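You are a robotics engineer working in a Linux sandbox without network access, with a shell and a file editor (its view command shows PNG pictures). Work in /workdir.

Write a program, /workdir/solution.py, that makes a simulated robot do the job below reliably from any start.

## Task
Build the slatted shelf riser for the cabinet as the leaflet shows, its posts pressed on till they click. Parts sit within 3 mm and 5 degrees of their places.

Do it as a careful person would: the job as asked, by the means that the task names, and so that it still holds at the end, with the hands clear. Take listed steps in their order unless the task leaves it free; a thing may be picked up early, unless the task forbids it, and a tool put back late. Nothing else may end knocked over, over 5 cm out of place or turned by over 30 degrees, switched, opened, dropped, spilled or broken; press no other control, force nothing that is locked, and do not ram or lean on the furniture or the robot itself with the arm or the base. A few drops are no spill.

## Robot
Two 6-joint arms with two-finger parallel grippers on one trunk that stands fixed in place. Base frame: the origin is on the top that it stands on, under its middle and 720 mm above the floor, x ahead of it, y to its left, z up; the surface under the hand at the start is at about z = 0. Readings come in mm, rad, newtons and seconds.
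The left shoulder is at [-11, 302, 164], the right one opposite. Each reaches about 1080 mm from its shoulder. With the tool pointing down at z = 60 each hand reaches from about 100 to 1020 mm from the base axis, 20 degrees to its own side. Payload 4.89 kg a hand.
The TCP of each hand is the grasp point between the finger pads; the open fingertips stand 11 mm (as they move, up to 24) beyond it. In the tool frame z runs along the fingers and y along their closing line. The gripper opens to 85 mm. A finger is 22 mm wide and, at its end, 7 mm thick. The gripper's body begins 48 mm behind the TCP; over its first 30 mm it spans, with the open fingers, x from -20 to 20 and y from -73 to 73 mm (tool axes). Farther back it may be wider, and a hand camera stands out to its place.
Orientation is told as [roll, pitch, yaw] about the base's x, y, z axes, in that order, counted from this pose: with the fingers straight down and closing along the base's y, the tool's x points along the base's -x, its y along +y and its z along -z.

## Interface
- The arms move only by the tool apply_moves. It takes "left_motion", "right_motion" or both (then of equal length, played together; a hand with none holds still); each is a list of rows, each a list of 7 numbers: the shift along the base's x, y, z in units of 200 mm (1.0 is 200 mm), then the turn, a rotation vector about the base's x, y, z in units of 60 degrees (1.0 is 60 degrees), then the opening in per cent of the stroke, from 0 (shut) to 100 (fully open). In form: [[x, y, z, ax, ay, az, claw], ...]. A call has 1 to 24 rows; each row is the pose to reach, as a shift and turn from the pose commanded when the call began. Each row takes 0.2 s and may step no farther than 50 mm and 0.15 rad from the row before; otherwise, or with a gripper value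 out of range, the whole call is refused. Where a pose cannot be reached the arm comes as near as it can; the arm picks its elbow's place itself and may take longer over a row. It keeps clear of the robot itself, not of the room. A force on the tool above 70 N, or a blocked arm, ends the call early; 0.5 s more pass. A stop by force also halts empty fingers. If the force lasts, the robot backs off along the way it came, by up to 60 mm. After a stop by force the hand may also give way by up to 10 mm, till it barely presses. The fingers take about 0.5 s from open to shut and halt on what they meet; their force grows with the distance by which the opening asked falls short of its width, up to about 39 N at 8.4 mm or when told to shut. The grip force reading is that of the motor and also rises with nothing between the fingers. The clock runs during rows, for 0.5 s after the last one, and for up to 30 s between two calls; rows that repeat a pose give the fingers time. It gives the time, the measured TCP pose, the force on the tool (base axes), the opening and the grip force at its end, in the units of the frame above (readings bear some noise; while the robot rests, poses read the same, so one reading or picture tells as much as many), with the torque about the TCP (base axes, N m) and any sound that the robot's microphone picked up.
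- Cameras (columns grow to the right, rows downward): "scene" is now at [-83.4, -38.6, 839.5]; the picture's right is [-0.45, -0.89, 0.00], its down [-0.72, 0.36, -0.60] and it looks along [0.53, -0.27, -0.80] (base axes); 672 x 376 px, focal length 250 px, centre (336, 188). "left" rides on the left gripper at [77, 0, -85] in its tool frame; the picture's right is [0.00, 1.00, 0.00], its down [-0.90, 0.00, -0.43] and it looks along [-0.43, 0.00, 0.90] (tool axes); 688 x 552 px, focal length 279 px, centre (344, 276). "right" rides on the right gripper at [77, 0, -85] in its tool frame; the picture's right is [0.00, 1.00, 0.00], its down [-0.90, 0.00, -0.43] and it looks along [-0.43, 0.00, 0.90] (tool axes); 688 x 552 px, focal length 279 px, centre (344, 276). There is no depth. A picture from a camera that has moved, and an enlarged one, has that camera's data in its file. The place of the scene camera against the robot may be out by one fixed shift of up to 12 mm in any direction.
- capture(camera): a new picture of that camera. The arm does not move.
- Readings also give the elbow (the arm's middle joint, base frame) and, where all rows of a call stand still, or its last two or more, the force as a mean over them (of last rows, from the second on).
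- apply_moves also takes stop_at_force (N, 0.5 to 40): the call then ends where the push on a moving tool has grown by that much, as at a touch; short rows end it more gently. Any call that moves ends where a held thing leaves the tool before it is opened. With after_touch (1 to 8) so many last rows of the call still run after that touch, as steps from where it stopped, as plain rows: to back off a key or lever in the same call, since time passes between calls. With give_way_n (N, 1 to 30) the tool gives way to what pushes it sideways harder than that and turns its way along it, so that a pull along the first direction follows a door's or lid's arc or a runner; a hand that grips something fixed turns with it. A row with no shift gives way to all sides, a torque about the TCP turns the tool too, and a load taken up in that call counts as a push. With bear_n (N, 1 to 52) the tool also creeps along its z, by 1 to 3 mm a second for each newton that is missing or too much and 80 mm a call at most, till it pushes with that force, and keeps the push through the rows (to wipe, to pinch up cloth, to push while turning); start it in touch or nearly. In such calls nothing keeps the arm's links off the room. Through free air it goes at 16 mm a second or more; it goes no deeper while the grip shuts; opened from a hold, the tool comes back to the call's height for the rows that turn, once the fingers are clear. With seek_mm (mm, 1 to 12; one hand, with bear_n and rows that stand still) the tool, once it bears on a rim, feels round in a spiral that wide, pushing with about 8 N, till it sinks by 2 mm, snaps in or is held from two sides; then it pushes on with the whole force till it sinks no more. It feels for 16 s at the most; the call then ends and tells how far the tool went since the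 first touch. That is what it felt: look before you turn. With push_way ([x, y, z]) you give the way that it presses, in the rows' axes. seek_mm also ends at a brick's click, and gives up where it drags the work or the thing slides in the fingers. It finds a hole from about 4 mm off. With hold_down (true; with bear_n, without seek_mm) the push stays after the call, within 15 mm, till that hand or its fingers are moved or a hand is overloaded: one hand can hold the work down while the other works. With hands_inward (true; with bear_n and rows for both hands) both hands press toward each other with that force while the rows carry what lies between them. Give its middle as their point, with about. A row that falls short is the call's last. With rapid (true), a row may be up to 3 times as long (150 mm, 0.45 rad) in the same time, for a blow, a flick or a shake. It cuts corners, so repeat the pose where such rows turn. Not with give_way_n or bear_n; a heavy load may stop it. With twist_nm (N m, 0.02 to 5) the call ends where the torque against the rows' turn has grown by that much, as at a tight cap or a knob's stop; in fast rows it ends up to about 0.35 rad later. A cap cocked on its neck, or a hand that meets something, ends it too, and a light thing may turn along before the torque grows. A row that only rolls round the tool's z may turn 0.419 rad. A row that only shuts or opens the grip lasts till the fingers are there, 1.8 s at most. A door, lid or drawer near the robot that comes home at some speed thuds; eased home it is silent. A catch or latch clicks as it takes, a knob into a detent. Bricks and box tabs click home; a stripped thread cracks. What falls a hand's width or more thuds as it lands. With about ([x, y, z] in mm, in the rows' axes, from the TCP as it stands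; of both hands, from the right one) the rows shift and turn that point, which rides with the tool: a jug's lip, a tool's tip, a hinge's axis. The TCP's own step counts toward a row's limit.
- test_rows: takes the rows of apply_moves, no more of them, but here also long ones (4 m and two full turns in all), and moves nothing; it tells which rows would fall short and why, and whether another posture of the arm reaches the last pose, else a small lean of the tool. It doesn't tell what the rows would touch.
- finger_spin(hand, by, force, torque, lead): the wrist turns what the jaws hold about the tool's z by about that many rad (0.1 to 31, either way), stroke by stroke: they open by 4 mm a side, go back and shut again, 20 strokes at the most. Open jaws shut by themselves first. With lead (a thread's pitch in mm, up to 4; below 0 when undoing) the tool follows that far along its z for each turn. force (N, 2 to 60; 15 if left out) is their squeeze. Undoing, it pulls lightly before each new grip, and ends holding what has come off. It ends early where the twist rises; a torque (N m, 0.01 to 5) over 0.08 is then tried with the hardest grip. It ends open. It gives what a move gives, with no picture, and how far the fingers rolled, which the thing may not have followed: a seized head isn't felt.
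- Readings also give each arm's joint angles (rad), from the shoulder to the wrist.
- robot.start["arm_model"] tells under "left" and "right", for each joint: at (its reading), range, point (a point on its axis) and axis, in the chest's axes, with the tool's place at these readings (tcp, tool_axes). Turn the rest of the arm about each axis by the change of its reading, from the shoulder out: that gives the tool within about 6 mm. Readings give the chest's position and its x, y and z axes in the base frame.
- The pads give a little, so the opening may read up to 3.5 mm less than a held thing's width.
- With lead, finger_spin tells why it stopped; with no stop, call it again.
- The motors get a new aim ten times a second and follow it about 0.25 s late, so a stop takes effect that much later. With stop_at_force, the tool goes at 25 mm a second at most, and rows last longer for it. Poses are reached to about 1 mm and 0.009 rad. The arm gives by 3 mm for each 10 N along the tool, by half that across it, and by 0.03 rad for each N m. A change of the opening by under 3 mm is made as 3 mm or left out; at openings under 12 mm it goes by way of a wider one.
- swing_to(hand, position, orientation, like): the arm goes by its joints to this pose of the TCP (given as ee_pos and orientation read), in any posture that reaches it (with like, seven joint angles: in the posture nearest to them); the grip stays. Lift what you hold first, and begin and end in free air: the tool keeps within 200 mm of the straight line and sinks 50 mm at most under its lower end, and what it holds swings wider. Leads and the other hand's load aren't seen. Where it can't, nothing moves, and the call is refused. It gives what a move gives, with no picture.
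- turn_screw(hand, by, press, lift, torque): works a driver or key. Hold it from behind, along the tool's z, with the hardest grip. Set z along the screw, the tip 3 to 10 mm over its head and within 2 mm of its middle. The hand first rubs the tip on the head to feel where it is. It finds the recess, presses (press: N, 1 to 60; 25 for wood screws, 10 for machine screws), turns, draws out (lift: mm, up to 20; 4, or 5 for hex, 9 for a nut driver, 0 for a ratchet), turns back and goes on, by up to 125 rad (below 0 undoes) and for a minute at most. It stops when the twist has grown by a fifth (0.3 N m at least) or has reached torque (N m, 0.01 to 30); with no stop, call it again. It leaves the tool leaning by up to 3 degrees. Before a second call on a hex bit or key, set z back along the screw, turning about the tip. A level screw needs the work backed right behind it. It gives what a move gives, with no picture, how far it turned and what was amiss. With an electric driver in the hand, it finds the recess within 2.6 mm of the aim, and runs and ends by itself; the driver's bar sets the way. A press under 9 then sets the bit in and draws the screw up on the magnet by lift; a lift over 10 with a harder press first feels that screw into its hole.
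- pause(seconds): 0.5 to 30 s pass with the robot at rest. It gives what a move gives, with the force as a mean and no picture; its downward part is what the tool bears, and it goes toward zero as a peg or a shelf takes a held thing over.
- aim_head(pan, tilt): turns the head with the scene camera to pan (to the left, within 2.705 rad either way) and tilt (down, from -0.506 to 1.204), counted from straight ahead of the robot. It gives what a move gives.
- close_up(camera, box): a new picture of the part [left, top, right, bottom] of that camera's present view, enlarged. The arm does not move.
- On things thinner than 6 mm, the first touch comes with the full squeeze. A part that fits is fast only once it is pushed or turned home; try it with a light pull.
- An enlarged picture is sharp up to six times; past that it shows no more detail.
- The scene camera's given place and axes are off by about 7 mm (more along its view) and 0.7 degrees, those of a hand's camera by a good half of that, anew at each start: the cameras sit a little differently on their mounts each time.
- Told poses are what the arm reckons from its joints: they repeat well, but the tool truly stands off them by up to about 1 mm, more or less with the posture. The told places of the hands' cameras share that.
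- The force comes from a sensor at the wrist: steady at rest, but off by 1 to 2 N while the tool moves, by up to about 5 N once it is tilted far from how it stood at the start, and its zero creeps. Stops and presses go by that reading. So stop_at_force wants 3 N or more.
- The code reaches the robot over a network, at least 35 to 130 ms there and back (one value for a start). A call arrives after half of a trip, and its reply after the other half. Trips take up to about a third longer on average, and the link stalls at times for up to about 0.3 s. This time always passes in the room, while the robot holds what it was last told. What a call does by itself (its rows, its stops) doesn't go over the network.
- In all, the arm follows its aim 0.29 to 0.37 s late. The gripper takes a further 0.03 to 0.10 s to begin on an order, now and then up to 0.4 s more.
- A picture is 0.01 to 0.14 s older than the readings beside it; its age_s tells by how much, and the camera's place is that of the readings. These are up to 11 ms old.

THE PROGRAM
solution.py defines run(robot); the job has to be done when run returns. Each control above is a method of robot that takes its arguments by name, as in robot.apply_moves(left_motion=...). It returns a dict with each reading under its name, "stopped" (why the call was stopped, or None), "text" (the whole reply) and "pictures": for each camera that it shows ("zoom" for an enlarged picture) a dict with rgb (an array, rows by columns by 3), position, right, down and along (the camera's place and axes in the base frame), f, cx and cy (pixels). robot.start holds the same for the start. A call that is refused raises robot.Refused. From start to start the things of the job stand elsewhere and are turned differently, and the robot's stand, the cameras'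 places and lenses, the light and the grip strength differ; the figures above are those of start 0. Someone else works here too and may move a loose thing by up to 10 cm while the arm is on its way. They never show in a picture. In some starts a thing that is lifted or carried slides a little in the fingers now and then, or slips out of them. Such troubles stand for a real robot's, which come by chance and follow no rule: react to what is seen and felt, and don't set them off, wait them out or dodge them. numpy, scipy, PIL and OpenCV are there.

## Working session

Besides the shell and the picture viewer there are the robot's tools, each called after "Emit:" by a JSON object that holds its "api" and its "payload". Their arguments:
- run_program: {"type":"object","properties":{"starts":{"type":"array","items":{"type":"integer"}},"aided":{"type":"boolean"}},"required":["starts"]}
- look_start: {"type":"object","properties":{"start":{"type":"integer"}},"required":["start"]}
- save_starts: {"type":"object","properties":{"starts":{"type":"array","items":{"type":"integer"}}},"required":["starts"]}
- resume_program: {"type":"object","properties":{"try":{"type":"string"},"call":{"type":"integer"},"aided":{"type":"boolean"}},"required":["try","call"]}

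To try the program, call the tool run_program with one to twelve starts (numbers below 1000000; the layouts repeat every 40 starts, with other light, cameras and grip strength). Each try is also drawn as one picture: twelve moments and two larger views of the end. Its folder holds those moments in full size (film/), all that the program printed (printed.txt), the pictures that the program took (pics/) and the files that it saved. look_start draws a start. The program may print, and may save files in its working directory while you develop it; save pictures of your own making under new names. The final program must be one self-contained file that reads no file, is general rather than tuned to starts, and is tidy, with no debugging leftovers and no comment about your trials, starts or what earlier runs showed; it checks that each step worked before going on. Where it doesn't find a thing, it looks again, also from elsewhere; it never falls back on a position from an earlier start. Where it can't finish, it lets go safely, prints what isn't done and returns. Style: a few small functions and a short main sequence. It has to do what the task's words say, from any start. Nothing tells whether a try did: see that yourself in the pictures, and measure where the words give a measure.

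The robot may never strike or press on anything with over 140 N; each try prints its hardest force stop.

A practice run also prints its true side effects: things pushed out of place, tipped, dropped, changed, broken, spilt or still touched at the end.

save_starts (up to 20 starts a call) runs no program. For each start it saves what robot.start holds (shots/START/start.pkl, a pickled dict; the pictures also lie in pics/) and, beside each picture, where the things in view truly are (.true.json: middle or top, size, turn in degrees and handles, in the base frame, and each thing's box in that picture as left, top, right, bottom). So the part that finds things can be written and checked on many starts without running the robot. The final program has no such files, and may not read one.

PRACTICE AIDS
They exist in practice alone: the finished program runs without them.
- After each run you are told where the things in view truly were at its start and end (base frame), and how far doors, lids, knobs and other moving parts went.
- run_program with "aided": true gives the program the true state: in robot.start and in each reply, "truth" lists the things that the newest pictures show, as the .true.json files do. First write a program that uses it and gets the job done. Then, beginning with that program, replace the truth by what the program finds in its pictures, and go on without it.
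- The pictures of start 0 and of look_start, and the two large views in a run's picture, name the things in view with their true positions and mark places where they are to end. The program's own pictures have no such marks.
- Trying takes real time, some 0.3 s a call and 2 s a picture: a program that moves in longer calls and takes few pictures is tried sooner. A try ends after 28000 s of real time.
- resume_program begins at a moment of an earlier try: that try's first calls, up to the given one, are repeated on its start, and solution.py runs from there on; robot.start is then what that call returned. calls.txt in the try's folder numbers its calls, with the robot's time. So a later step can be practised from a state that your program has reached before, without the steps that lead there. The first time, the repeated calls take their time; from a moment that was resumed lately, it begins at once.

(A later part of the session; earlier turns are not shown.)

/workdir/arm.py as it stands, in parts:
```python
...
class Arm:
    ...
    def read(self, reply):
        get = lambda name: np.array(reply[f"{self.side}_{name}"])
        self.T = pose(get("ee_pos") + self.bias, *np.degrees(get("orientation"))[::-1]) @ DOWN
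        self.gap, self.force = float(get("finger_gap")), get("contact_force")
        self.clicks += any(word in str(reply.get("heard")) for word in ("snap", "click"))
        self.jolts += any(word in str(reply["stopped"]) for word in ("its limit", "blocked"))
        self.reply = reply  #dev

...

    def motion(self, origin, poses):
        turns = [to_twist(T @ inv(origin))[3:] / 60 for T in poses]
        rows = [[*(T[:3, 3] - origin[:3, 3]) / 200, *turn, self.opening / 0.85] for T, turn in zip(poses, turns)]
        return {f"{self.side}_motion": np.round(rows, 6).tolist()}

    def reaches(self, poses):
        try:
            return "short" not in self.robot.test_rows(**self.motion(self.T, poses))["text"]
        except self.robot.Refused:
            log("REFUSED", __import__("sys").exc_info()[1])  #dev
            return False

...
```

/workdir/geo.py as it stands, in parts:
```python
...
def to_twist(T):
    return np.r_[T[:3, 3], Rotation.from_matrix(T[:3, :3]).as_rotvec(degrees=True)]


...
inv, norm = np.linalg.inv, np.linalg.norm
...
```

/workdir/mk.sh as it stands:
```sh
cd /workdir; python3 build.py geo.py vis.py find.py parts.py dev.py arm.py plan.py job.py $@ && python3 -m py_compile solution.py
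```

```bash
cd /workdir && python3 - <<'E'
s=open('arm.py').read()
old=s[s.index("    def motion(self"):s.index("    def reaches(self")]
new='''    def motion(self, origin, poses):
        """The poses as rows. A turn goes on past half a circle instead of jumping to the other side."""
        rows, last = [], np.zeros(3)
        for T in poses:
            turn = to_twist(T @ inv(origin))[3:]
            last = min(turn, turn * (1 - 360 / max(norm(turn), 1e-6)), key=lambda other: norm(other - last))
            rows.append([*(T[:3, 3] - origin[:3, 3]) / 200, *last / 60, self.opening / 0.85])
        return {f"{self.side}_motion": np.round(rows, 6).tolist()}

'''
s=s.replace(old,new)
open('arm.py','w').write(s)
E
sh mk.sh
for r in 69 74 79 40 41 43 44; do echo "== $r"; grep -v "^  [rl] " runs/016_start$r/log.txt | grep "^plan\|^lowered\|^in hand\|FAILED\|^seen" | awk '/^plan/{printf "\n%s %s |",$2,$3} /^in hand/{printf " h%s",$3; if ($NF>4.6) {match($0,/\] \[[^\]]*\]/); printf "!%s", substr($0,RSTART+2,RLENGTH-2)}} /^lowered/{printf " L%s%s",$2,$3} /^seen/{printf " S%s%s",$2,$3} /FAILED/{printf " FAILED"}'; echo; done 2>&1 | cut -c1-200
```

```text
== 69

post 3 | h0.78 L[0.340.7]
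post 3 | h0.91 L[0.451.28]
post 3 | h0.97 L[0.360.76]
post 3 | h0.57 h0.84 L[0.57-2.65]
rail 3 | h0.71 L[0.530.81] h0.73 S[0.421.91]
rail 3 | h0.92 L[0.80.96] h0.94 S[0.872.51]
slat 3 | h0.96 L[0.850.58] h0.96 S[0.750.64]
slat 3 | h0.9 L[0.660.65] h0.96 S[0.680.51]
slat 3 | h0.9 L[0.430.24] h0.98 S[0.340.34]
slat 3 | h0.92 L[0.930.54] h0.96 S[0.530.2]
slat 3 | h0.93 L[0.310.82] h0.98 S[0.390.7]
== 74
 FAILED
post 3 | h0.82 L[0.530.86]
post 3 | h0.71 L[0.511.17]
post 3 | h0.69 L[0.580.85]
post 3 | h0.97 L[0.261.2]
rail 3 | h0.63 L[0.40.25] h0.67 S[0.42-0.08]
rail 3 | h0.91 L[0.890.51] h0.96 S[0.781.71]
slat 3 | h0.87 L[0.260.63] h0.87 S[0.40.43]
slat 3 | h0.86 L[0.740.54] h0.86 S[0.220.75]
slat 3 | h0.76 L[1.373.39] h0.9 S[0.942.52]
slat 3 | h0.82 L[0.50.67] h0.84 S[0.421.05]
slat 3 | h0.94 L[0.751.32] h0.94 S[0.981.07]
== 79

post 3 | h0.9 L[0.470.9]
post 3 | h0.84 L[1.30.95]
post 3 | h0.75 h0.86 L[1.45-2.54]
post 3 | h0.84 L[0.541.1]
rail 3 | h0.8 L[0.40.52] h0.81 S[0.650.21]
rail 3 | h0.93 L[0.461.01] h0.9 S[0.471.71]
slat 3 | h0.9 L[0.49-0.03] h0.93 S[0.640.43]
slat 3 | h0.94 L[0.690.09] h0.96 S[0.550.33]
slat 3 | h0.87 L[0.510.37] h0.92 S[0.420.18]
slat 3 | h0.89 L[0.580.12] h0.96 S[0.25-0.11]
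slat 3 | h0.98 L[0.45-0.01] h0.98 S[0.20.02]
== 40

post 3 | h0.9 L[0.490.67]
post 3 | h0.93 L[0.140.9]
post 3 | h0.92 L[0.371.35]
post 3 | h0.9 L[0.381.11]
rail 3 | h0.79 L[1.030.15] h0.75 S[0.710.34]
rail 3 | h0.71 L[0.310.06] h0.8 S[0.350.35]
slat 3 | h0.91 L[0.80.55] h0.93 S[0.580.55]
slat 3 | h0.86 L[0.40.13] h0.94 S[0.340.43]
slat 3 | h0.94 L[0.621.82] h0.96 S[0.461.68]
slat 3 | h0.92 L[1.021.] h0.96 S[0.771.14]
slat 3 | h0.94 L[0.80.56] h0.96 S[1.070.37]
== 41

post 3 | h0.91 L[0.541.18]
post 3 | h0.87 L[0.12.31]
post 3 | h0.88 L[0.281.11]
post 3 | h0.9 L[0.082.17]
rail 3 | h0.81 L[0.920.7] h0.85 S[0.220.76]
rail 3 | h0.76 L[0.61-0.07] h0.75 S[1.050.01]
slat 3 | FAILED
slat 3 | h0.92 L[0.960.41] h0.71 S[1.090.28]
slat 3 | h0.88 L[0.640.13] h0.94 S[0.430.08]
slat 3 | h0.89 L[0.790.1] h0.89 S[1.030.02]
slat 3 | h0.93 L[0.840.32] h0.94 S[1.290.16]
slat 3 | h0.95 L[0.260.54] h0.98 S[0.550.64]
== 43

post 3 | h0.85 L[0.590.81]
post 3 | h0.37 h0.59 L[0.922.68] h0.45 h0.84![6.04 -0.1 19.05 0.45 -2.28 -0.06] L[0.98-1.13]
post 3 | h0.84 L[0.421.02]
post 3 | h0.39 h0.74![-1.13 0.02 20.28 -0.05 0.88 0.01] L[0.75-1.24]
rail 3 | h0.75 L[0.460.35] h0.86 S[0.420.42]
rail 3 | h0.82 L[0.510.35] h0.85 S[0.340.39]
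slat 3 | h0.89 h0.97 L[0.520.87] h0.96 S[0.271.22]
slat 3 | h0.86 L[0.63.29] h0.92 S[0.692.35]
slat 3 | h0.92 L[0.470.09] h0.96 S[0.370.12]
slat 3 | h0.94 L[0.41-0.2] h0.98 S[0.45-0.1]
slat 3 | h0.96 L[0.530.21] h0.98 S[0.20.44]
== 44

post 3 | h0.78 L[0.330.65]
post 3 | h0.81 L[0.430.97]
post 3 | h0.97 L[0.131.14]
post 3 | h0.56 h0.77 L[0.96-2.6]
rail 3 | h0.75 L[0.51-0.01] h0.78 S[0.47-0.04]
rail 3 | h0.83 L[0.260.33] h0.77 S[0.670.2]
slat 3 | h0.94 L[1.0.28] h0.96 S[0.920.3]
slat 3 | h0.88 L[0.312.24] h0.96 S[0.421.44]
slat 3 | h0.88 L[0.550.31] h0.94 S[0.350.13]
slat 3 | h0.86 L[0.762.12] h0.94 S[0.651.9]
slat 3 | h0.92 L[0.611.11] h0.98 S[0.670.19]
```

Emit:
{"api": "run_program", "payload": {"starts": [96,45,46,48,49,50,52,53,57,59,60,47]}}

```text
start 96: the program ran to its end; ended at 447 s after 306 calls; force stops 0; side effects: none; picture: runs/018_start96/film.png
truly, at the start (base frame, mm): riser frame middle [337.0, -497.0, 19.0], turned -93.0 degrees; side rail middle [327.0, -820.0, 29.0], turned -91.0 degrees; side rail middle [362.0, -902.0, 24.0], turned -126.0 degrees; slat middle [328.0, -128.0, 19.0], turned -1.0 degrees; slat middle [327.0, -175.0, 19.0], turned -1.0 degrees; slat middle [325.0, -222.0, 19.0], turned -1.0 degrees; slat middle [324.0, -269.0, 19.0], turned -1.0 degrees; slat middle [323.0, -316.0, 19.0], turned -1.0 degrees; corner post middle [280.0, -694.0, 54.0], turned -91.0 degrees; corner post middle [278.0, -754.0, 54.0], turned -91.0 degrees; corner post middle [380.0, -696.0, 54.0], turned -91.0 degrees; parts tray middle [327.0, -785.0, 11.0], turned -91.0 degrees; parts tray middle [325.0, -222.0, 7.0], turned -91.0 degrees
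truly, at the end (base frame, mm): riser frame middle [376.0, -518.0, 19.0], turned -92.0 degrees; side rail middle [371.0, -628.0, 124.0], turned -92.0 degrees; side rail middle [380.0, -408.0, 124.0], turned 88.0 degrees; slat middle [295.0, -515.0, 141.0], turned 88.0 degrees; slat middle [335.0, -517.0, 141.0], turned 88.0 degrees; slat middle [376.0, -518.0, 141.0], turned 87.0 degrees; slat middle [415.0, -520.0, 141.0], turned 87.0 degrees; slat middle [455.0, -522.0, 141.0], turned 88.0 degrees; corner post middle [457.0, -632.0, 67.0], turned -93.0 degrees; corner post middle [466.0, -411.0, 67.0], turned -92.0 degrees; corner post middle [286.0, -624.0, 67.0], turned -92.0 degrees; corner post middle [295.0, -404.0, 67.0], turned -93.0 degrees; leaflet middle [618.0, -516.0, 133.0], turned -89.0 degrees; parts tray middle [325.0, -222.0, 7.0], turned -91.0 degrees
The riser is built.

start 45: the program ran to its end; ended at 422 s after 298 calls; force stops 0; side effects: none; picture: runs/018_start45/film.png
truly, at the start (base frame, mm): riser frame middle [354.0, -443.0, 19.0], turned -165.0 degrees; side rail middle [320.0, -786.0, 29.0], turned -91.0 degrees; side rail middle [319.0, -841.0, 29.0], turned -91.0 degrees; slat middle [308.0, -59.0, 19.0], turned 5.0 degrees; slat middle [312.0, -106.0, 19.0], turned 5.0 degrees; slat middle [316.0, -153.0, 19.0], turned 5.0 degrees; slat middle [320.0, -199.0, 19.0], turned 5.0 degrees; slat middle [324.0, -246.0, 19.0], turned 5.0 degrees; corner post middle [273.0, -660.0, 54.0], turned -91.0 degrees; corner post middle [272.0, -720.0, 54.0], turned -91.0 degrees; corner post middle [373.0, -663.0, 54.0], turned -91.0 degrees; corner post middle [372.0, -723.0, 54.0], turned -91.0 degrees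; parts tray middle [321.0, -751.0, 11.0], turned -91.0 degrees; parts tray middle [316.0, -153.0, 7.0], turned -85.0 degrees; yellow t-shirt middle [182.0, 150.0, 22.0], its own corners (two of the hem, then the upper outer ends) [[131.0, 127.0, 3.0], [186.0, 156.0, 2.0], [214.0, 88.0, 1.0], [138.0, 265.0, 1.0]], the middle of its top edge [227.0, 185.0, 2.0], 22% lying open
truly, at the end (base frame, mm): riser frame middle [394.0, -435.0, 19.0], turned 180.0 degrees; side rail middle [505.0, -436.0, 124.0], turned 0.0 degrees; side rail middle [284.0, -435.0, 124.0], turned 0.0 degrees; slat middle [395.0, -355.0, 141.0], turned 0.0 degrees; slat middle [395.0, -395.0, 141.0], turned 0.0 degrees; slat middle [395.0, -435.0, 141.0], turned 0.0 degrees; slat middle [395.0, -475.0, 141.0], turned 0.0 degrees; slat middle [395.0, -515.0, 141.0], turned 0.0 degrees; corner post middle [505.0, -521.0, 67.0], turned -90.0 degrees; corner post middle [505.0, -350.0, 67.0], turned -90.0 degrees; corner post middle [284.0, -521.0, 67.0], turned -90.0 degrees; corner post middle [284.0, -350.0, 67.0], turned -90.0 degrees; leaflet middle [622.0, -466.0, 133.0], turned -93.0 degrees; parts tray middle [321.0, -751.0, 11.0], turned -91.0 degrees; yellow t-shirt middle [182.0, 150.0, 22.0], its own corners (two of the hem, then the upper outer ends) [[131.0, 127.0, 3.0], [186.0, 156.0, 2.0], [214.0, 88.0, 1.0], [138.0, 265.0, 1.0]], the middle of its top edge [227.0, 185.0, 2.0], 22% lying open
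truly, parts that move: spice box left side turns from 90 (shut) to 0 (open) degrees: -0 at the start, -0 to -0 on the way, -0 at the end
The riser is built.

start 46: the program ran to its end; ended at 430 s after 296 calls; force stops 0; side effects: none; picture: runs/018_start46/film.png
truly, at the start (base frame, mm): riser frame middle [290.0, -450.0, 19.0], turned -90.0 degrees; side rail middle [268.0, -757.0, 29.0], turned -91.0 degrees; side rail middle [221.0, -868.0, 22.0], turned -97.0 degrees; slat middle [263.0, -61.0, 19.0], turned 4.0 degrees; slat middle [266.0, -107.0, 19.0], turned 4.0 degrees; slat middle [269.0, -154.0, 19.0], turned 4.0 degrees; slat middle [272.0, -201.0, 19.0], turned 4.0 degrees; slat middle [275.0, -248.0, 19.0], turned 4.0 degrees; corner post middle [221.0, -631.0, 54.0], turned -91.0 degrees; corner post middle [219.0, -691.0, 54.0], turned -91.0 degrees; corner post middle [321.0, -633.0, 54.0], turned -91.0 degrees; corner post middle [319.0, -693.0, 54.0], turned -91.0 degrees; leaflet middle [572.0, -418.0, 133.0], turned -87.0 degrees; parts tray middle [269.0, -154.0, 7.0], turned -86.0 degrees; parts tray middle [269.0, -722.0, 11.0], turned -91.0 degrees
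truly, at the end (base frame, mm): riser frame middle [370.0, -457.0, 19.0], turned -86.0 degrees; side rail middle [378.0, -567.0, 124.0], turned -86.0 degrees; side rail middle [364.0, -346.0, 124.0], turned -86.0 degrees; slat middle [292.0, -462.0, 141.0], turned -86.0 degrees; slat middle [331.0, -460.0, 141.0], turned -86.0 degrees; slat middle [371.0, -457.0, 141.0], turned -86.0 degrees; slat middle [411.0, -455.0, 141.0], turned -86.0 degrees; slat middle [451.0, -451.0, 141.0], turned -86.0 degrees; corner post middle [463.0, -562.0, 67.0], turned -86.0 degrees; corner post middle [449.0, -341.0, 67.0], turned -86.0 degrees; leaflet middle [572.0, -418.0, 133.0], turned -87.0 degrees; parts tray middle [269.0, -722.0, 11.0], turned -91.0 degrees
The riser is built.

start 48: the program ran to its end; ended at 421 s after 295 calls; force stops 0; side effects: none; picture: runs/018_start48/film.png
truly, at the start (base frame, mm): riser frame middle [340.0, -450.0, 19.0], turned -90.0 degrees; side rail middle [233.0, -770.0, 26.0], turned 92.0 degrees; side rail middle [407.0, -874.0, 24.0], turned 162.0 degrees; slat middle [318.0, -61.0, 19.0], turned -2.0 degrees; slat middle [316.0, -108.0, 19.0], turned -2.0 degrees; slat middle [314.0, -155.0, 19.0], turned -2.0 degrees; slat middle [312.0, -202.0, 19.0], turned -2.0 degrees; slat middle [311.0, -249.0, 19.0], turned -2.0 degrees; corner post middle [283.0, -649.0, 54.0], turned -91.0 degrees; corner post middle [281.0, -709.0, 54.0], turned -91.0 degrees; corner post middle [383.0, -651.0, 54.0], turned -91.0 degrees; corner post middle [381.0, -711.0, 54.0], turned -91.0 degrees; parts tray middle [314.0, -155.0, 7.0], turned -92.0 degrees; parts tray middle [331.0, -740.0, 11.0], turned -91.0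 degrees; yellow t-shirt middle [182.0, 150.0, 22.0], its own corners (two of the hem, then the upper outer ends) [[131.0, 127.0, 3.0], [186.0, 156.0, 2.0], [214.0, 88.0, 1.0], [138.0, 265.0, 1.0]], the middle of its top edge [227.0, 185.0, 2.0], 22% lying open
truly, at the end (base frame, mm): riser frame middle [389.0, -451.0, 19.0], turned -89.0 degrees; side rail middle [391.0, -562.0, 124.0], turned 91.0 degrees; side rail middle [388.0, -341.0, 124.0], turned 91.0 degrees; slat middle [310.0, -452.0, 141.0], turned -89.0 degrees; slat middle [350.0, -452.0, 141.0], turned -89.0 degrees; slat middle [390.0, -452.0, 141.0], turned -89.0 degrees; slat middle [430.0, -451.0, 141.0], turned -89.0 degrees; slat middle [470.0, -450.0, 141.0], turned -89.0 degrees; corner post middle [476.0, -561.0, 67.0], turned -89.0 degrees; corner post middle [473.0, -340.0, 67.0], turned -89.0 degrees; corner post middle [302.0, -342.0, 67.0], turned -89.0 degrees; leaflet middle [626.0, -408.0, 133.0], turned -88.0 degrees; parts tray middle [331.0, -740.0, 11.0], turned -91.0 degrees; yellow t-shirt middle [182.0, 150.0, 22.0], its own corners (two of the hem, then the upper outer ends) [[131.0, 127.0, 3.0], [186.0, 156.0, 2.0], [214.0, 88.0, 1.0], [138.0, 265.0, 1.0]], the middle of its top edge [227.0, 185.0, 2.0], 22% lying open
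The riser is built.

start 49: the program ran to its end; ended at 442 s after 290 calls; force stops 0; side effects: none; picture: runs/018_start49/film.png
truly, at the start (base frame, mm): riser frame middle [330.0, -456.0, 19.0], turned -88.0 degrees; side rail middle [340.0, -765.0, 29.0], turned -90.0 degrees; side rail middle [265.0, -873.0, 22.0], turned 81.0 degrees; slat middle [297.0, -71.0, 19.0], turned 3.0 degrees; slat middle [300.0, -118.0, 19.0], turned 3.0 degrees; slat middle [302.0, -165.0, 19.0], turned 3.0 degrees; slat middle [305.0, -212.0, 19.0], turned 3.0 degrees; slat middle [308.0, -258.0, 19.0], turned 3.0 degrees; corner post middle [290.0, -640.0, 54.0], turned -90.0 degrees; corner post middle [290.0, -700.0, 54.0], turned -90.0 degrees; corner post middle [390.0, -640.0, 54.0], turned -90.0 degrees; corner post middle [390.0, -700.0, 54.0], turned -90.0 degrees; parts tray middle [302.0, -165.0, 7.0], turned -87.0 degrees; parts tray middle [340.0, -730.0, 11.0], turned -90.0 degrees; yellow t-shirt middle [182.0, 150.0, 22.0], its own corners (two of the hem, then the upper outer ends) [[131.0, 127.0, 3.0], [186.0, 156.0, 2.0], [214.0, 88.0, 1.0], [138.0, 265.0, 1.0]], the middle of its top edge [227.0, 185.0, 2.0], 22% lying open
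truly, at the end (base frame, mm): riser frame middle [389.0, -457.0, 19.0], turned -87.0 degrees; side rail middle [396.0, -568.0, 124.0], turned -87.0 degrees; side rail middle [384.0, -347.0, 124.0], turned 93.0 degrees; slat middle [311.0, -462.0, 141.0], turned -87.0 degrees; slat middle [350.0, -459.0, 141.0], turned -87.0 degrees; slat middle [390.0, -457.0, 141.0], turned -87.0 degrees; slat middle [430.0, -455.0, 141.0], turned -87.0 degrees; slat middle [470.0, -452.0, 141.0], turned -87.0 degrees; corner post middle [481.0, -563.0, 67.0], turned -87.0 degrees; corner post middle [468.0, -342.0, 67.0], turned -87.0 degrees; corner post middle [310.0, -573.0, 67.0], turned -87.0 degrees; corner post middle [298.0, -352.0, 67.0], turned -87.0 degrees; leaflet middle [608.0, -492.0, 133.0], turned -88.0 degrees; parts tray middle [340.0, -730.0, 11.0], turned -90.0 degrees; yellow t-shirt middle [182.0, 150.0, 22.0], its own corners (two of the hem, then the upper outer ends) [[131.0, 127.0, 3.0], [186.0, 156.0, 2.0], [214.0, 88.0, 1.0], [138.0, 265.0, 1.0]], the middle of its top edge [227.0, 185.0, 2.0], 22% lying open
The riser is built.

start 50: the program ran to its end; ended at 473 s after 337 calls; force stops 0; side effects: none; picture: runs/018_start50/film.png
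truly, at the start (base frame, mm): riser frame middle [340.0, -450.0, 19.0], turned -90.0 degrees; side rail middle [403.0, -773.0, 27.0], turned 71.0 degrees; side rail middle [347.0, -891.0, 24.0], turned 121.0 degrees; slat middle [328.0, -60.0, 19.0], turned -2.0 degrees; slat middle [327.0, -107.0, 19.0], turned -2.0 degrees; slat middle [326.0, -154.0, 19.0], turned -2.0 degrees; slat middle [324.0, -201.0, 19.0], turned -2.0 degrees; slat middle [323.0, -248.0, 19.0], turned -2.0 degrees; corner post middle [268.0, -641.0, 54.0], turned -88.0 degrees; corner post middle [271.0, -701.0, 54.0], turned -88.0 degrees; corner post middle [368.0, -637.0, 54.0], turned -88.0 degrees; corner post middle [370.0, -697.0, 54.0], turned -88.0 degrees; parts tray middle [326.0, -154.0, 7.0], turned -92.0 degrees; parts tray middle [322.0, -729.0, 11.0], turned -88.0 degrees; yellow t-shirt middle [182.0, 150.0, 22.0], its own corners (two of the hem, then the upper outer ends) [[131.0, 127.0, 3.0], [186.0, 156.0, 2.0], [214.0, 88.0, 1.0], [138.0, 265.0, 1.0]], the middle of its top edge [227.0, 185.0, 2.0], 22% lying open
truly, at the end (base frame, mm): riser frame middle [390.0, -467.0, 19.0], turned -89.0 degrees; side rail middle [391.0, -578.0, 124.0], turned 91.0 degrees; side rail middle [389.0, -357.0, 124.0], turned 91.0 degrees; slat middle [310.0, -469.0, 141.0], turned -90.0 degrees; slat middle [350.0, -468.0, 141.0], turned -89.0 degrees; slat middle [390.0, -468.0, 141.0], turned -90.0 degrees; slat middle [430.0, -467.0, 141.0], turned -89.0 degrees; slat middle [470.0, -466.0, 141.0], turned -89.0 degrees; corner post middle [477.0, -577.0, 67.0], turned -89.0 degrees; corner post middle [475.0, -356.0, 67.0], turned -89.0 degrees; corner post middle [304.0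, -357.0, 67.0], turned -89.0 degrees; leaflet middle [610.0, -462.0, 133.0], turned -93.0 degrees; parts tray middle [322.0, -729.0, 11.0], turned -88.0 degrees; yellow t-shirt middle [182.0, 150.0, 22.0], its own corners (two of the hem, then the upper outer ends) [[131.0, 127.0, 3.0], [186.0, 156.0, 2.0], [214.0, 88.0, 1.0], [138.0, 265.0, 1.0]], the middle of its top edge [227.0, 185.0, 2.0], 22% lying open
Looking again: the hand did not get where it was sent.
The riser is built.

start 52: the program ran to its end; ended at 471 s after 321 calls; force stops 0; side effects: none; picture: runs/018_start52/film.png
truly, at the start (base frame, mm): riser frame middle [340.0, -500.0, 19.0], turned -90.0 degrees; side rail middle [334.0, -811.0, 29.0], turned -89.0 degrees; side rail middle [302.0, -941.0, 24.0], turned -59.0 degrees; slat middle [340.0, -126.0, 19.0], turned -2.0 degrees; slat middle [338.0, -173.0, 19.0], turned -2.0 degrees; slat middle [336.0, -220.0, 19.0], turned -2.0 degrees; slat middle [334.0, -267.0, 19.0], turned -2.0 degrees; slat middle [332.0, -314.0, 19.0], turned -2.0 degrees; corner post middle [283.0, -687.0, 54.0], turned -89.0 degrees; corner post middle [283.0, -747.0, 54.0], turned -89.0 degrees; corner post middle [383.0, -686.0, 54.0], turned -89.0 degrees; corner post middle [383.0, -746.0, 54.0], turned -89.0 degrees; parts tray middle [334.0, -776.0, 11.0], turned -89.0 degrees; parts tray middle [336.0, -220.0, 7.0], turned -92.0 degrees; yellow t-shirt middle [182.0, 100.0, 22.0], its own corners (two of the hem, then the upper outer ends) [[131.0, 77.0, 3.0], [186.0, 106.0, 2.0], [214.0, 38.0, 1.0], [138.0, 215.0, 1.0]], the middle of its top edge [227.0, 135.0, 2.0], 22% lying open
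truly, at the end (base frame, mm): riser frame middle [378.0, -506.0, 19.0], turned -90.0 degrees; side rail middle [380.0, -617.0, 124.0], turned -90.0 degrees; side rail middle [378.0, -396.0, 124.0], turned -90.0 degrees; slat middle [300.0, -507.0, 141.0], turned -90.0 degrees; slat middle [339.0, -506.0, 141.0], turned -90.0 degrees; slat middle [379.0, -506.0, 141.0], turned -90.0 degrees; slat middle [420.0, -506.0, 141.0], turned -90.0 degrees; slat middle [459.0, -505.0, 141.0], turned -89.0 degrees; corner post middle [465.0, -616.0, 67.0], turned -90.0 degrees; corner post middle [463.0, -395.0, 67.0], turned -90.0 degrees; corner post middle [294.0, -617.0, 67.0], turned -90.0 degrees; corner post middle [292.0, -396.0, 67.0], turned -90.0 degrees; leaflet middle [614.0, -490.0, 133.0], turned -92.0 degrees; parts tray middle [334.0, -778.0, 11.0], turned -89.0 degrees
truly, parts that move: spice box left front ear turns from 90 (shut) to 0 (open) degrees: -0 at the start, -0 to -0 on the way, -0 at the end; spice box left back ear turns from 90 (shut) to 0 (open) degrees: 0 at the start, 0 to 0 on the way, 0 at the end; spice box left lid wing turns from 90 (shut) to 0 (open) degrees: 0 at the start, 0 to 0 on the way, 0 at the end
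Looking again: the hand did not get where it was sent.
The riser is built.

start 53: the program ran to its end; ended at 424 s after 293 calls; force stops 0; side effects: none; picture: runs/018_start53/film.png
truly, at the start (base frame, mm): riser frame middle [290.0, -450.0, 19.0], turned -90.0 degrees; side rail middle [290.0, -765.0, 29.0], turned -90.0 degrees; side rail middle [338.0, -893.0, 24.0], turned 27.0 degrees; slat middle [252.0, -70.0, 19.0], turned 4.0 degrees; slat middle [256.0, -117.0, 19.0], turned 4.0 degrees; slat middle [259.0, -164.0, 19.0], turned 4.0 degrees; slat middle [263.0, -210.0, 19.0], turned 4.0 degrees; slat middle [266.0, -257.0, 19.0], turned 4.0 degrees; corner post middle [240.0, -640.0, 54.0], turned -90.0 degrees; corner post middle [240.0, -700.0, 54.0], turned -90.0 degrees; corner post middle [340.0, -640.0, 54.0], turned -90.0 degrees; corner post middle [340.0, -700.0, 54.0], turned -90.0 degrees; leaflet middle [561.0, -479.0, 133.0], turned -88.0 degrees; parts tray middle [259.0, -164.0, 7.0], turned -86.0 degrees; parts tray middle [290.0, -730.0, 11.0], turned -90.0 degrees
truly, at the end (base frame, mm): riser frame middle [357.0, -475.0, 19.0], turned -90.0 degrees; side rail middle [358.0, -586.0, 124.0], turned -90.0 degrees; side rail middle [357.0, -365.0, 124.0], turned 90.0 degrees; slat middle [278.0, -475.0, 141.0], turned -90.0 degrees; slat middle [318.0, -476.0, 141.0], turned -90.0 degrees; slat middle [358.0, -476.0, 141.0], turned -90.0 degrees; slat middle [398.0, -476.0, 141.0], turned -90.0 degrees; slat middle [438.0, -475.0, 141.0], turned -90.0 degrees; corner post middle [443.0, -585.0, 67.0], turned -90.0 degrees; corner post middle [442.0, -364.0, 67.0], turned -90.0 degrees; corner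 post middle [272.0, -586.0, 67.0], turned -90.0 degrees; corner post middle [271.0, -365.0, 67.0], turned -90.0 degrees; leaflet middle [561.0, -479.0, 133.0], turned -88.0 degrees; parts tray middle [290.0, -730.0, 11.0], turned -90.0 degrees
The riser is built.

start 57: the program ran to its end; ended at 432 s after 302 calls; force stops 0; side effects: none; picture: runs/018_start57/film.png
truly, at the start (base frame, mm): riser frame middle [340.0, -400.0, 19.0], turned -90.0 degrees; side rail middle [266.0, -829.0, 26.0], turned -18.0 degrees; side rail middle [410.0, -815.0, 24.0], turned 73.0 degrees; slat middle [323.0, -28.0, 19.0], turned -3.0 degrees; slat middle [321.0, -75.0, 19.0], turned -3.0 degrees; slat middle [318.0, -122.0, 19.0], turned -3.0 degrees; slat middle [315.0, -169.0, 19.0], turned -3.0 degrees; slat middle [312.0, -216.0, 19.0], turned -3.0 degrees; corner post middle [294.0, -591.0, 54.0], turned -93.0 degrees; corner post middle [291.0, -650.0, 54.0], turned -93.0 degrees; corner post middle [394.0, -596.0, 54.0], turned -93.0 degrees; corner post middle [391.0, -656.0, 54.0], turned -93.0 degrees; parts tray middle [318.0, -122.0, 7.0], turned -93.0 degrees; leaflet middle [628.0, -275.0, 133.0], turned -91.0 degrees; parts tray middle [339.0, -683.0, 11.0], turned -93.0 degrees
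truly, at the end (base frame, mm): riser frame middle [394.0, -395.0, 19.0], turned -91.0 degrees; side rail middle [393.0, -506.0, 124.0], turned -91.0 degrees; side rail middle [394.0, -285.0, 124.0], turned 89.0 degrees; slat middle [313.0, -395.0, 141.0], turned 90.0 degrees; slat middle [354.0, -396.0, 141.0], turned 90.0 degrees; slat middle [393.0, -396.0, 141.0], turned 90.0 degrees; slat middle [433.0, -396.0, 141.0], turned 90.0 degrees; slat middle [473.0, -397.0, 141.0], turned 89.0 degrees; corner post middle [478.0, -506.0, 67.0], turned -91.0 degrees; corner post middle [480.0, -285.0, 67.0], turned -91.0 degrees; corner post middle [307.0, -505.0, 67.0], turned -91.0 degrees; corner post middle [309.0, -284.0, 67.0], turned -91.0 degrees; leaflet middle [628.0, -275.0, 133.0], turned -91.0 degrees; parts tray middle [318.0, -122.0, 7.0], turned -93.0 degrees; yellow t-shirt middle [182.0, 200.0, 22.0], its own corners (two of the hem, then the upper outer ends) [[131.0, 177.0, 3.0], [186.0, 206.0, 2.0], [214.0, 138.0, 1.0], [138.0, 315.0, 1.0]], the middle of its top edge [227.0, 235.0, 2.0], 22% lying open
The riser is built.

start 59: the program ran to its end; ended at 402 s after 285 calls; force stops 0; side effects: none; picture: runs/018_start59/film.png
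truly, at the start (base frame, mm): riser frame middle [349.0, -447.0, 19.0], turned -16.0 degrees; side rail middle [327.0, -778.0, 29.0], turned -93.0 degrees; side rail middle [239.0, -845.0, 27.0], turned 103.0 degrees; slat middle [329.0, -77.0, 19.0], turned 2.0 degrees; slat middle [331.0, -124.0, 19.0], turned 2.0 degrees; slat middle [332.0, -171.0, 19.0], turned 2.0 degrees; slat middle [334.0, -218.0, 19.0], turned 2.0 degrees; slat middle [336.0, -265.0, 19.0], turned 2.0 degrees; corner post middle [283.0, -651.0, 54.0], turned -93.0 degrees; corner post middle [280.0, -711.0, 54.0], turned -93.0 degrees; corner post middle [382.0, -655.0, 54.0], turned -93.0 degrees; corner post middle [380.0, -715.0, 54.0], turned -93.0 degrees; parts tray middle [329.0, -743.0, 11.0], turned -93.0 degrees; parts tray middle [332.0, -171.0, 7.0], turned -88.0 degrees
truly, at the end (base frame, mm): riser frame middle [385.0, -483.0, 19.0], turned -11.0 degrees; side rail middle [493.0, -504.0, 124.0], turned -12.0 degrees; side rail middle [276.0, -461.0, 124.0], turned 169.0 degrees; slat middle [400.0, -405.0, 141.0], turned -11.0 degrees; slat middle [392.0, -444.0, 141.0], turned -11.0 degrees; slat middle [384.0, -483.0, 141.0], turned -11.0 degrees; slat middle [376.0, -522.0, 141.0], turned -11.0 degrees; slat middle [369.0, -561.0, 141.0], turned -11.0 degrees; corner post middle [510.0, -421.0, 67.0], turned -102.0 degrees; corner post middle [293.0, -377.0, 67.0], turned -101.0 degrees; leaflet middle [629.0, -411.0, 133.0], turned -92.0 degrees; parts tray middle [329.0, -743.0, 11.0], turned -93.0 degrees; yellow t-shirt middle [182.0, 150.0, 22.0], its own corners (two of the hem, then the upper outer ends) [[131.0, 127.0, 3.0], [186.0, 156.0, 2.0], [214.0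, 88.0, 1.0], [138.0, 265.0, 1.0]], the middle of its top edge [227.0, 185.0, 2.0], 22% lying open
The riser is built.

start 60: the program ran to its end; ended at 419 s after 292 calls; force stops 0; side effects: none; picture: runs/018_start60/film.png
truly, at the start (base frame, mm): riser frame middle [340.0, -450.0, 19.0], turned -90.0 degrees; side rail middle [332.0, -782.0, 29.0], turned -89.0 degrees; side rail middle [386.0, -851.0, 29.0], turned 114.0 degrees; slat middle [330.0, -60.0, 19.0], turned 2.0 degrees; slat middle [331.0, -107.0, 19.0], turned 2.0 degrees; slat middle [333.0, -154.0, 19.0], turned 2.0 degrees; slat middle [334.0, -201.0, 19.0], turned 2.0 degrees; slat middle [335.0, -248.0, 19.0], turned 2.0 degrees; corner post middle [280.0, -658.0, 54.0], turned -89.0 degrees; corner post middle [281.0, -718.0, 54.0], turned -89.0 degrees; corner post middle [380.0, -657.0, 54.0], turned -89.0 degrees; corner post middle [381.0, -717.0, 54.0], turned -89.0 degrees; parts tray middle [331.0, -747.0, 11.0], turned -89.0 degrees; parts tray middle [333.0, -154.0, 7.0], turned -88.0 degrees; leaflet middle [614.0, -385.0, 133.0], turned -87.0 degrees
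truly, at the end (base frame, mm): riser frame middle [390.0, -456.0, 19.0], turned -89.0 degrees; side rail middle [392.0, -567.0, 124.0], turned -89.0 degrees; side rail middle [389.0, -346.0, 124.0], turned 91.0 degrees; slat middle [311.0, -457.0, 141.0], turned -89.0 degrees; slat middle [351.0, -457.0, 141.0], turned -89.0 degrees; slat middle [391.0, -456.0, 141.0], turned -89.0 degrees; slat middle [431.0, -456.0, 141.0], turned -89.0 degrees; slat middle [471.0, -455.0, 141.0], turned -89.0 degrees; corner post middle [478.0, -565.0, 67.0], turned -89.0 degrees; corner post middle [474.0, -344.0, 67.0], turned -89.0 degrees; corner post middle [307.0, -568.0, 67.0], turned -90.0 degrees; corner post middle [303.0, -347.0, 67.0], turned -89.0 degrees; leaflet middle [614.0, -385.0, 133.0], turned -87.0 degrees; parts tray middle [331.0, -747.0, 11.0], turned -89.0 degrees; yellow t-shirt middle [182.0, 150.0, 22.0], its own corners (two of the hem, then the upper outer ends) [[131.0, 127.0, 3.0], [186.0, 156.0, 2.0], [214.0, 88.0, 1.0], [138.0, 265.0, 1.0]], the middle of its top edge [227.0, 185.0, 2.0], 22% lying open
The riser is built.

start 47: the program ran to its end; ended at 450 s after 298 calls; force stops 0; side effects: none; picture: runs/018_start47/film.png
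truly, at the start (base frame, mm): riser frame middle [235.0, -400.0, 19.0], turned -86.0 degrees; side rail middle [295.0, -710.0, 29.0], turned -95.0 degrees; side rail middle [324.0, -820.0, 22.0], turned -83.0 degrees; slat middle [240.0, -26.0, 19.0], turned 0.0 degrees; slat middle [240.0, -73.0, 19.0], turned 0.0 degrees; slat middle [240.0, -120.0, 19.0], turned 0.0 degrees; slat middle [240.0, -167.0, 19.0], turned 0.0 degrees; slat middle [240.0, -214.0, 19.0], turned 0.0 degrees; corner post middle [190.0, -590.0, 54.0], turned -90.0 degrees; corner post middle [190.0, -650.0, 54.0], turned -90.0 degrees; corner post middle [290.0, -590.0, 54.0], turned -90.0 degrees; corner post middle [290.0, -650.0, 54.0], turned -90.0 degrees; leaflet middle [514.0, -376.0, 133.0], turned -91.0 degrees; parts tray middle [240.0, -120.0, 7.0], turned -90.0 degrees; parts tray middle [240.0, -680.0, 11.0], turned -90.0 degrees
truly, at the end (base frame, mm): riser frame middle [314.0, -379.0, 19.0], turned -91.0 degrees; side rail middle [312.0, -489.0, 124.0], turned -91.0 degrees; side rail middle [316.0, -269.0, 124.0], turned -91.0 degrees; slat middle [235.0, -378.0, 141.0], turned -91.0 degrees; slat middle [274.0, -379.0, 141.0], turned 89.0 degrees; slat middle [314.0, -379.0, 141.0], turned 89.0 degrees; slat middle [354.0, -380.0, 141.0], turned 89.0 degrees; slat middle [393.0, -380.0, 141.0], turned 89.0 degrees; corner post middle [397.0, -491.0, 67.0], turned -91.0 degrees; corner post middle [401.0, -270.0, 67.0], turned -91.0 degrees; corner post middle [226.0, -488.0, 67.0], turned -92.0 degrees; corner post middle [230.0, -267.0, 67.0], turned -91.0 degrees; leaflet middle [514.0, -376.0, 133.0], turned -91.0 degrees; parts tray middle [240.0, -680.0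, 11.0], turned -90.0 degrees
The riser is built.
```

```bash
cd /workdir; ls; ls runs | tail -30; grep -v "^  [rl] " runs/018_start50/log.txt | grep -B12 -A12 FAILED
```

```text
__pycache__
arm.py
build.py
dbg.py
dev.py
exp1.py
exp2.py
exp3.py
exp4.py
find.py
free.png
geo.py
job.py
lib0.py
meas1.py
meas2.py
meas3.py
meas4.py
mk.sh
mont.py
old
parts.py
pics
plan.py
runs
shots
show.py
solution.py
start0
t_find.py
t_hand.py
t_hand2.py
t_hand3.py
t_plan.py
t_search.py
tools_sum.py
truth.py
vis.py
014_start22
015_start11
015_start14
015_start16
015_start18
015_start26
015_start28
015_start36
015_start37
016_start40
016_start41
016_start43
016_start44
016_start56
016_start69
016_start74
016_start79
017_start56
018_start45
018_start46
018_start47
018_start48
018_start49
018_start50
018_start52
018_start53
018_start57
018_start59
018_start60
018_start96
take 0.95 [(52, 52), (39, 40)] [-0.25 -0.04 -0.08 0.04 -0.14 -0.04]
in hand 0.92 [(45, 48), (40, 40)] [-0.08 0.2 0.31 -0.02 -0.16 0.07] 0 2.5
frame near 0.68 [0.01 -0.02 -0.03] [-0.17 0.01 -0.05] -0.48
lined up 0 [0.4 0.15]
lowered [0.66 0.83]
pressed 4 [0.66 0.83]
in hand 0.96 [(47, 48), (40, 40)] [0. 0.02 0.33 0.01 0.08 -0.03] 0 2.5
frame near 0.74 [-0.01 0. -0.06] [0.31 -0.19 0.02] -0.46
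seen [0.64 0.47]
===== slat [389.95 -466.72 140.04]
plan slat 3 12 grip [-15. 0. 20. 0. 0. 0.] 37 pick [310. -154. 39. -2. 0. 2.] put [390. -452. 160. -89. 0. 0.] [-29. 303. 402. -0. 0. -60.]
take 0.98 [(52, 52), (40, 40)] [0.51 0.49 -0.11 -0.03 0.13 -0.03]
FAILED the hand did not get where it was sent
frame 0.77 [389.6 -466.4 -0.04 90.55 -0.01 0.03]
fixed [array([515., -449., 0.]), array([320., -726., 3.]), array([324., -156., 177.])] [[40. 157.5 141.]]
loose slat[326,-106,18,-2,0,3](0.98,0.0) slat[328,-59,18,-2,0,2](0.85,0.0) slat[316,-153,19,0,0,1](0.98,0.0)
===== slat [389.68 -466.43 140.46]
loose slat[316,-152,18,0,0,-1](0.88,0.0)
plan slat 3 10 grip [-15. 0. 20. 0. 0. 0.] 37 pick [301. -152. 38. 0. -0. -1.] put [390. -451. 160. -89. 0. -0.] [-29. 303. 402. 0. -0. -60.]
take 0.98 [(52, 52), (40, 40)] [0.21 0.08 0.05 0.02 -0.01 0.01]
in hand 0.92 [(45, 48), (38, 40)] [-0.31 0.08 0.11 -0.01 -0.15 0.11] 0 2.5
frame near 0.71 [-0. -0.01 -0.05] [-0.03 -0.53 -0.22] -0.26
lined up 0 [0.24 -0.04]
lowered [0.6 0.26]
pressed 4 [0.6 0.26]
```

```bash
cd /workdir; grep -v "^  [rl] " runs/018_start52/log.txt | grep -B12 -A12 FAILED; wc -l *.py
```

```text
take 0.98 [(52, 52), (40, 40)] [-0.09 0.12 0.03 -0.01 0.02 0.06]
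in hand 0.92 [(44, 47), (40, 40)] [-0.27 -0.48 0.17 0.09 -0.11 0.02] 0 2.5
frame near 0.82 [-0. 0.03 0.01] [0.22 0.26 0.2] -0.16
lined up 0 [0.7 0.25]
lowered [0.94 0.5]
pressed 4 [0.91 0.5]
in hand 0.96 [(47, 48), (40, 40)] [-0.1 -0.1 0.13 0.03 0.21 0.06] 0 2.5
frame near 0.77 [0.01 -0.01 0.] [-0.06 -0.16 0.07] -0.1
seen [0.76 0.38]
===== slat [378.45 -507.01 140.4]
plan slat 3 12 grip [15. 0. 20. 180. 0. 0.] 37 pick [321. -221. 38. -3. 0. 1.] put [378. -492. 160. -90. 0. -0.] [-37. 298. 402. 0. -0. -53.]
take 0.96 [(51, 52), (40, 40)] [0.13 0.27 0.13 0.01 0.1 0.03]
FAILED the hand did not get where it was sent
frame 0.74 [378.8 -507.38 -0.05 90.41 -0.01 0.1]
fixed [array([520., -501., 0.]), array([334., -778., 0.]), array([336., -222., 177.])] [[40. 164. 141.]]
loose slat[338,-174,19,-2,0,2](0.97,0.0) slat[340,-127,19,-2,0,2](0.98,0.0) slat[335,-221,18,178,0,-1](0.84,0.0)
===== slat [379.05 -507.41 140.45]
loose slat[335,-221,19,178,0,1](0.91,0.0)
plan slat 3 10 grip [-15. 0. 20. 180. 0. 0.] 37 pick [350. -221. 39. -2. 0. -1.] put [379. -522. 160. -90. 0. -0.] [-41. 308. 402. 0. -0. -48.]
take 0.97 [(48, 48), (27, 27)] [-0.34 0.08 -0.01 -0.03 -0.05 0.01]
in hand 0.67 [(45, 46), (0, 0)] [0. -0.7 0.25 0.11 -0.42 0.07] 0 2.5
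frame near 0.7 [-0. -0.08 -0.11] [-0.4 0.38 0.27] 0.22
lined up 2 [0.54 -0.39]
lowered [0.58 0.21]
pressed 4 [0.8 0.21]
   145 arm.py
    10 build.py
    32 dbg.py
    21 dev.py
    60 exp1.py
    16 exp2.py
    14 exp3.py
    19 exp4.py
   111 find.py
    59 geo.py
   373 job.py
    27 lib0.py
    13 meas1.py
    21 meas2.py
    52 meas3.py
    18 meas4.py
    10 mont.py
   104 parts.py
   105 plan.py
    30 show.py
  1131 solution.py
    27 t_find.py
    24 t_hand.py
    15 t_hand2.py
    35 t_hand3.py
    20 t_plan.py
     9 t_search.py
    12 tools_sum.py
     7 truth.py
   211 vis.py
  2731 total
```

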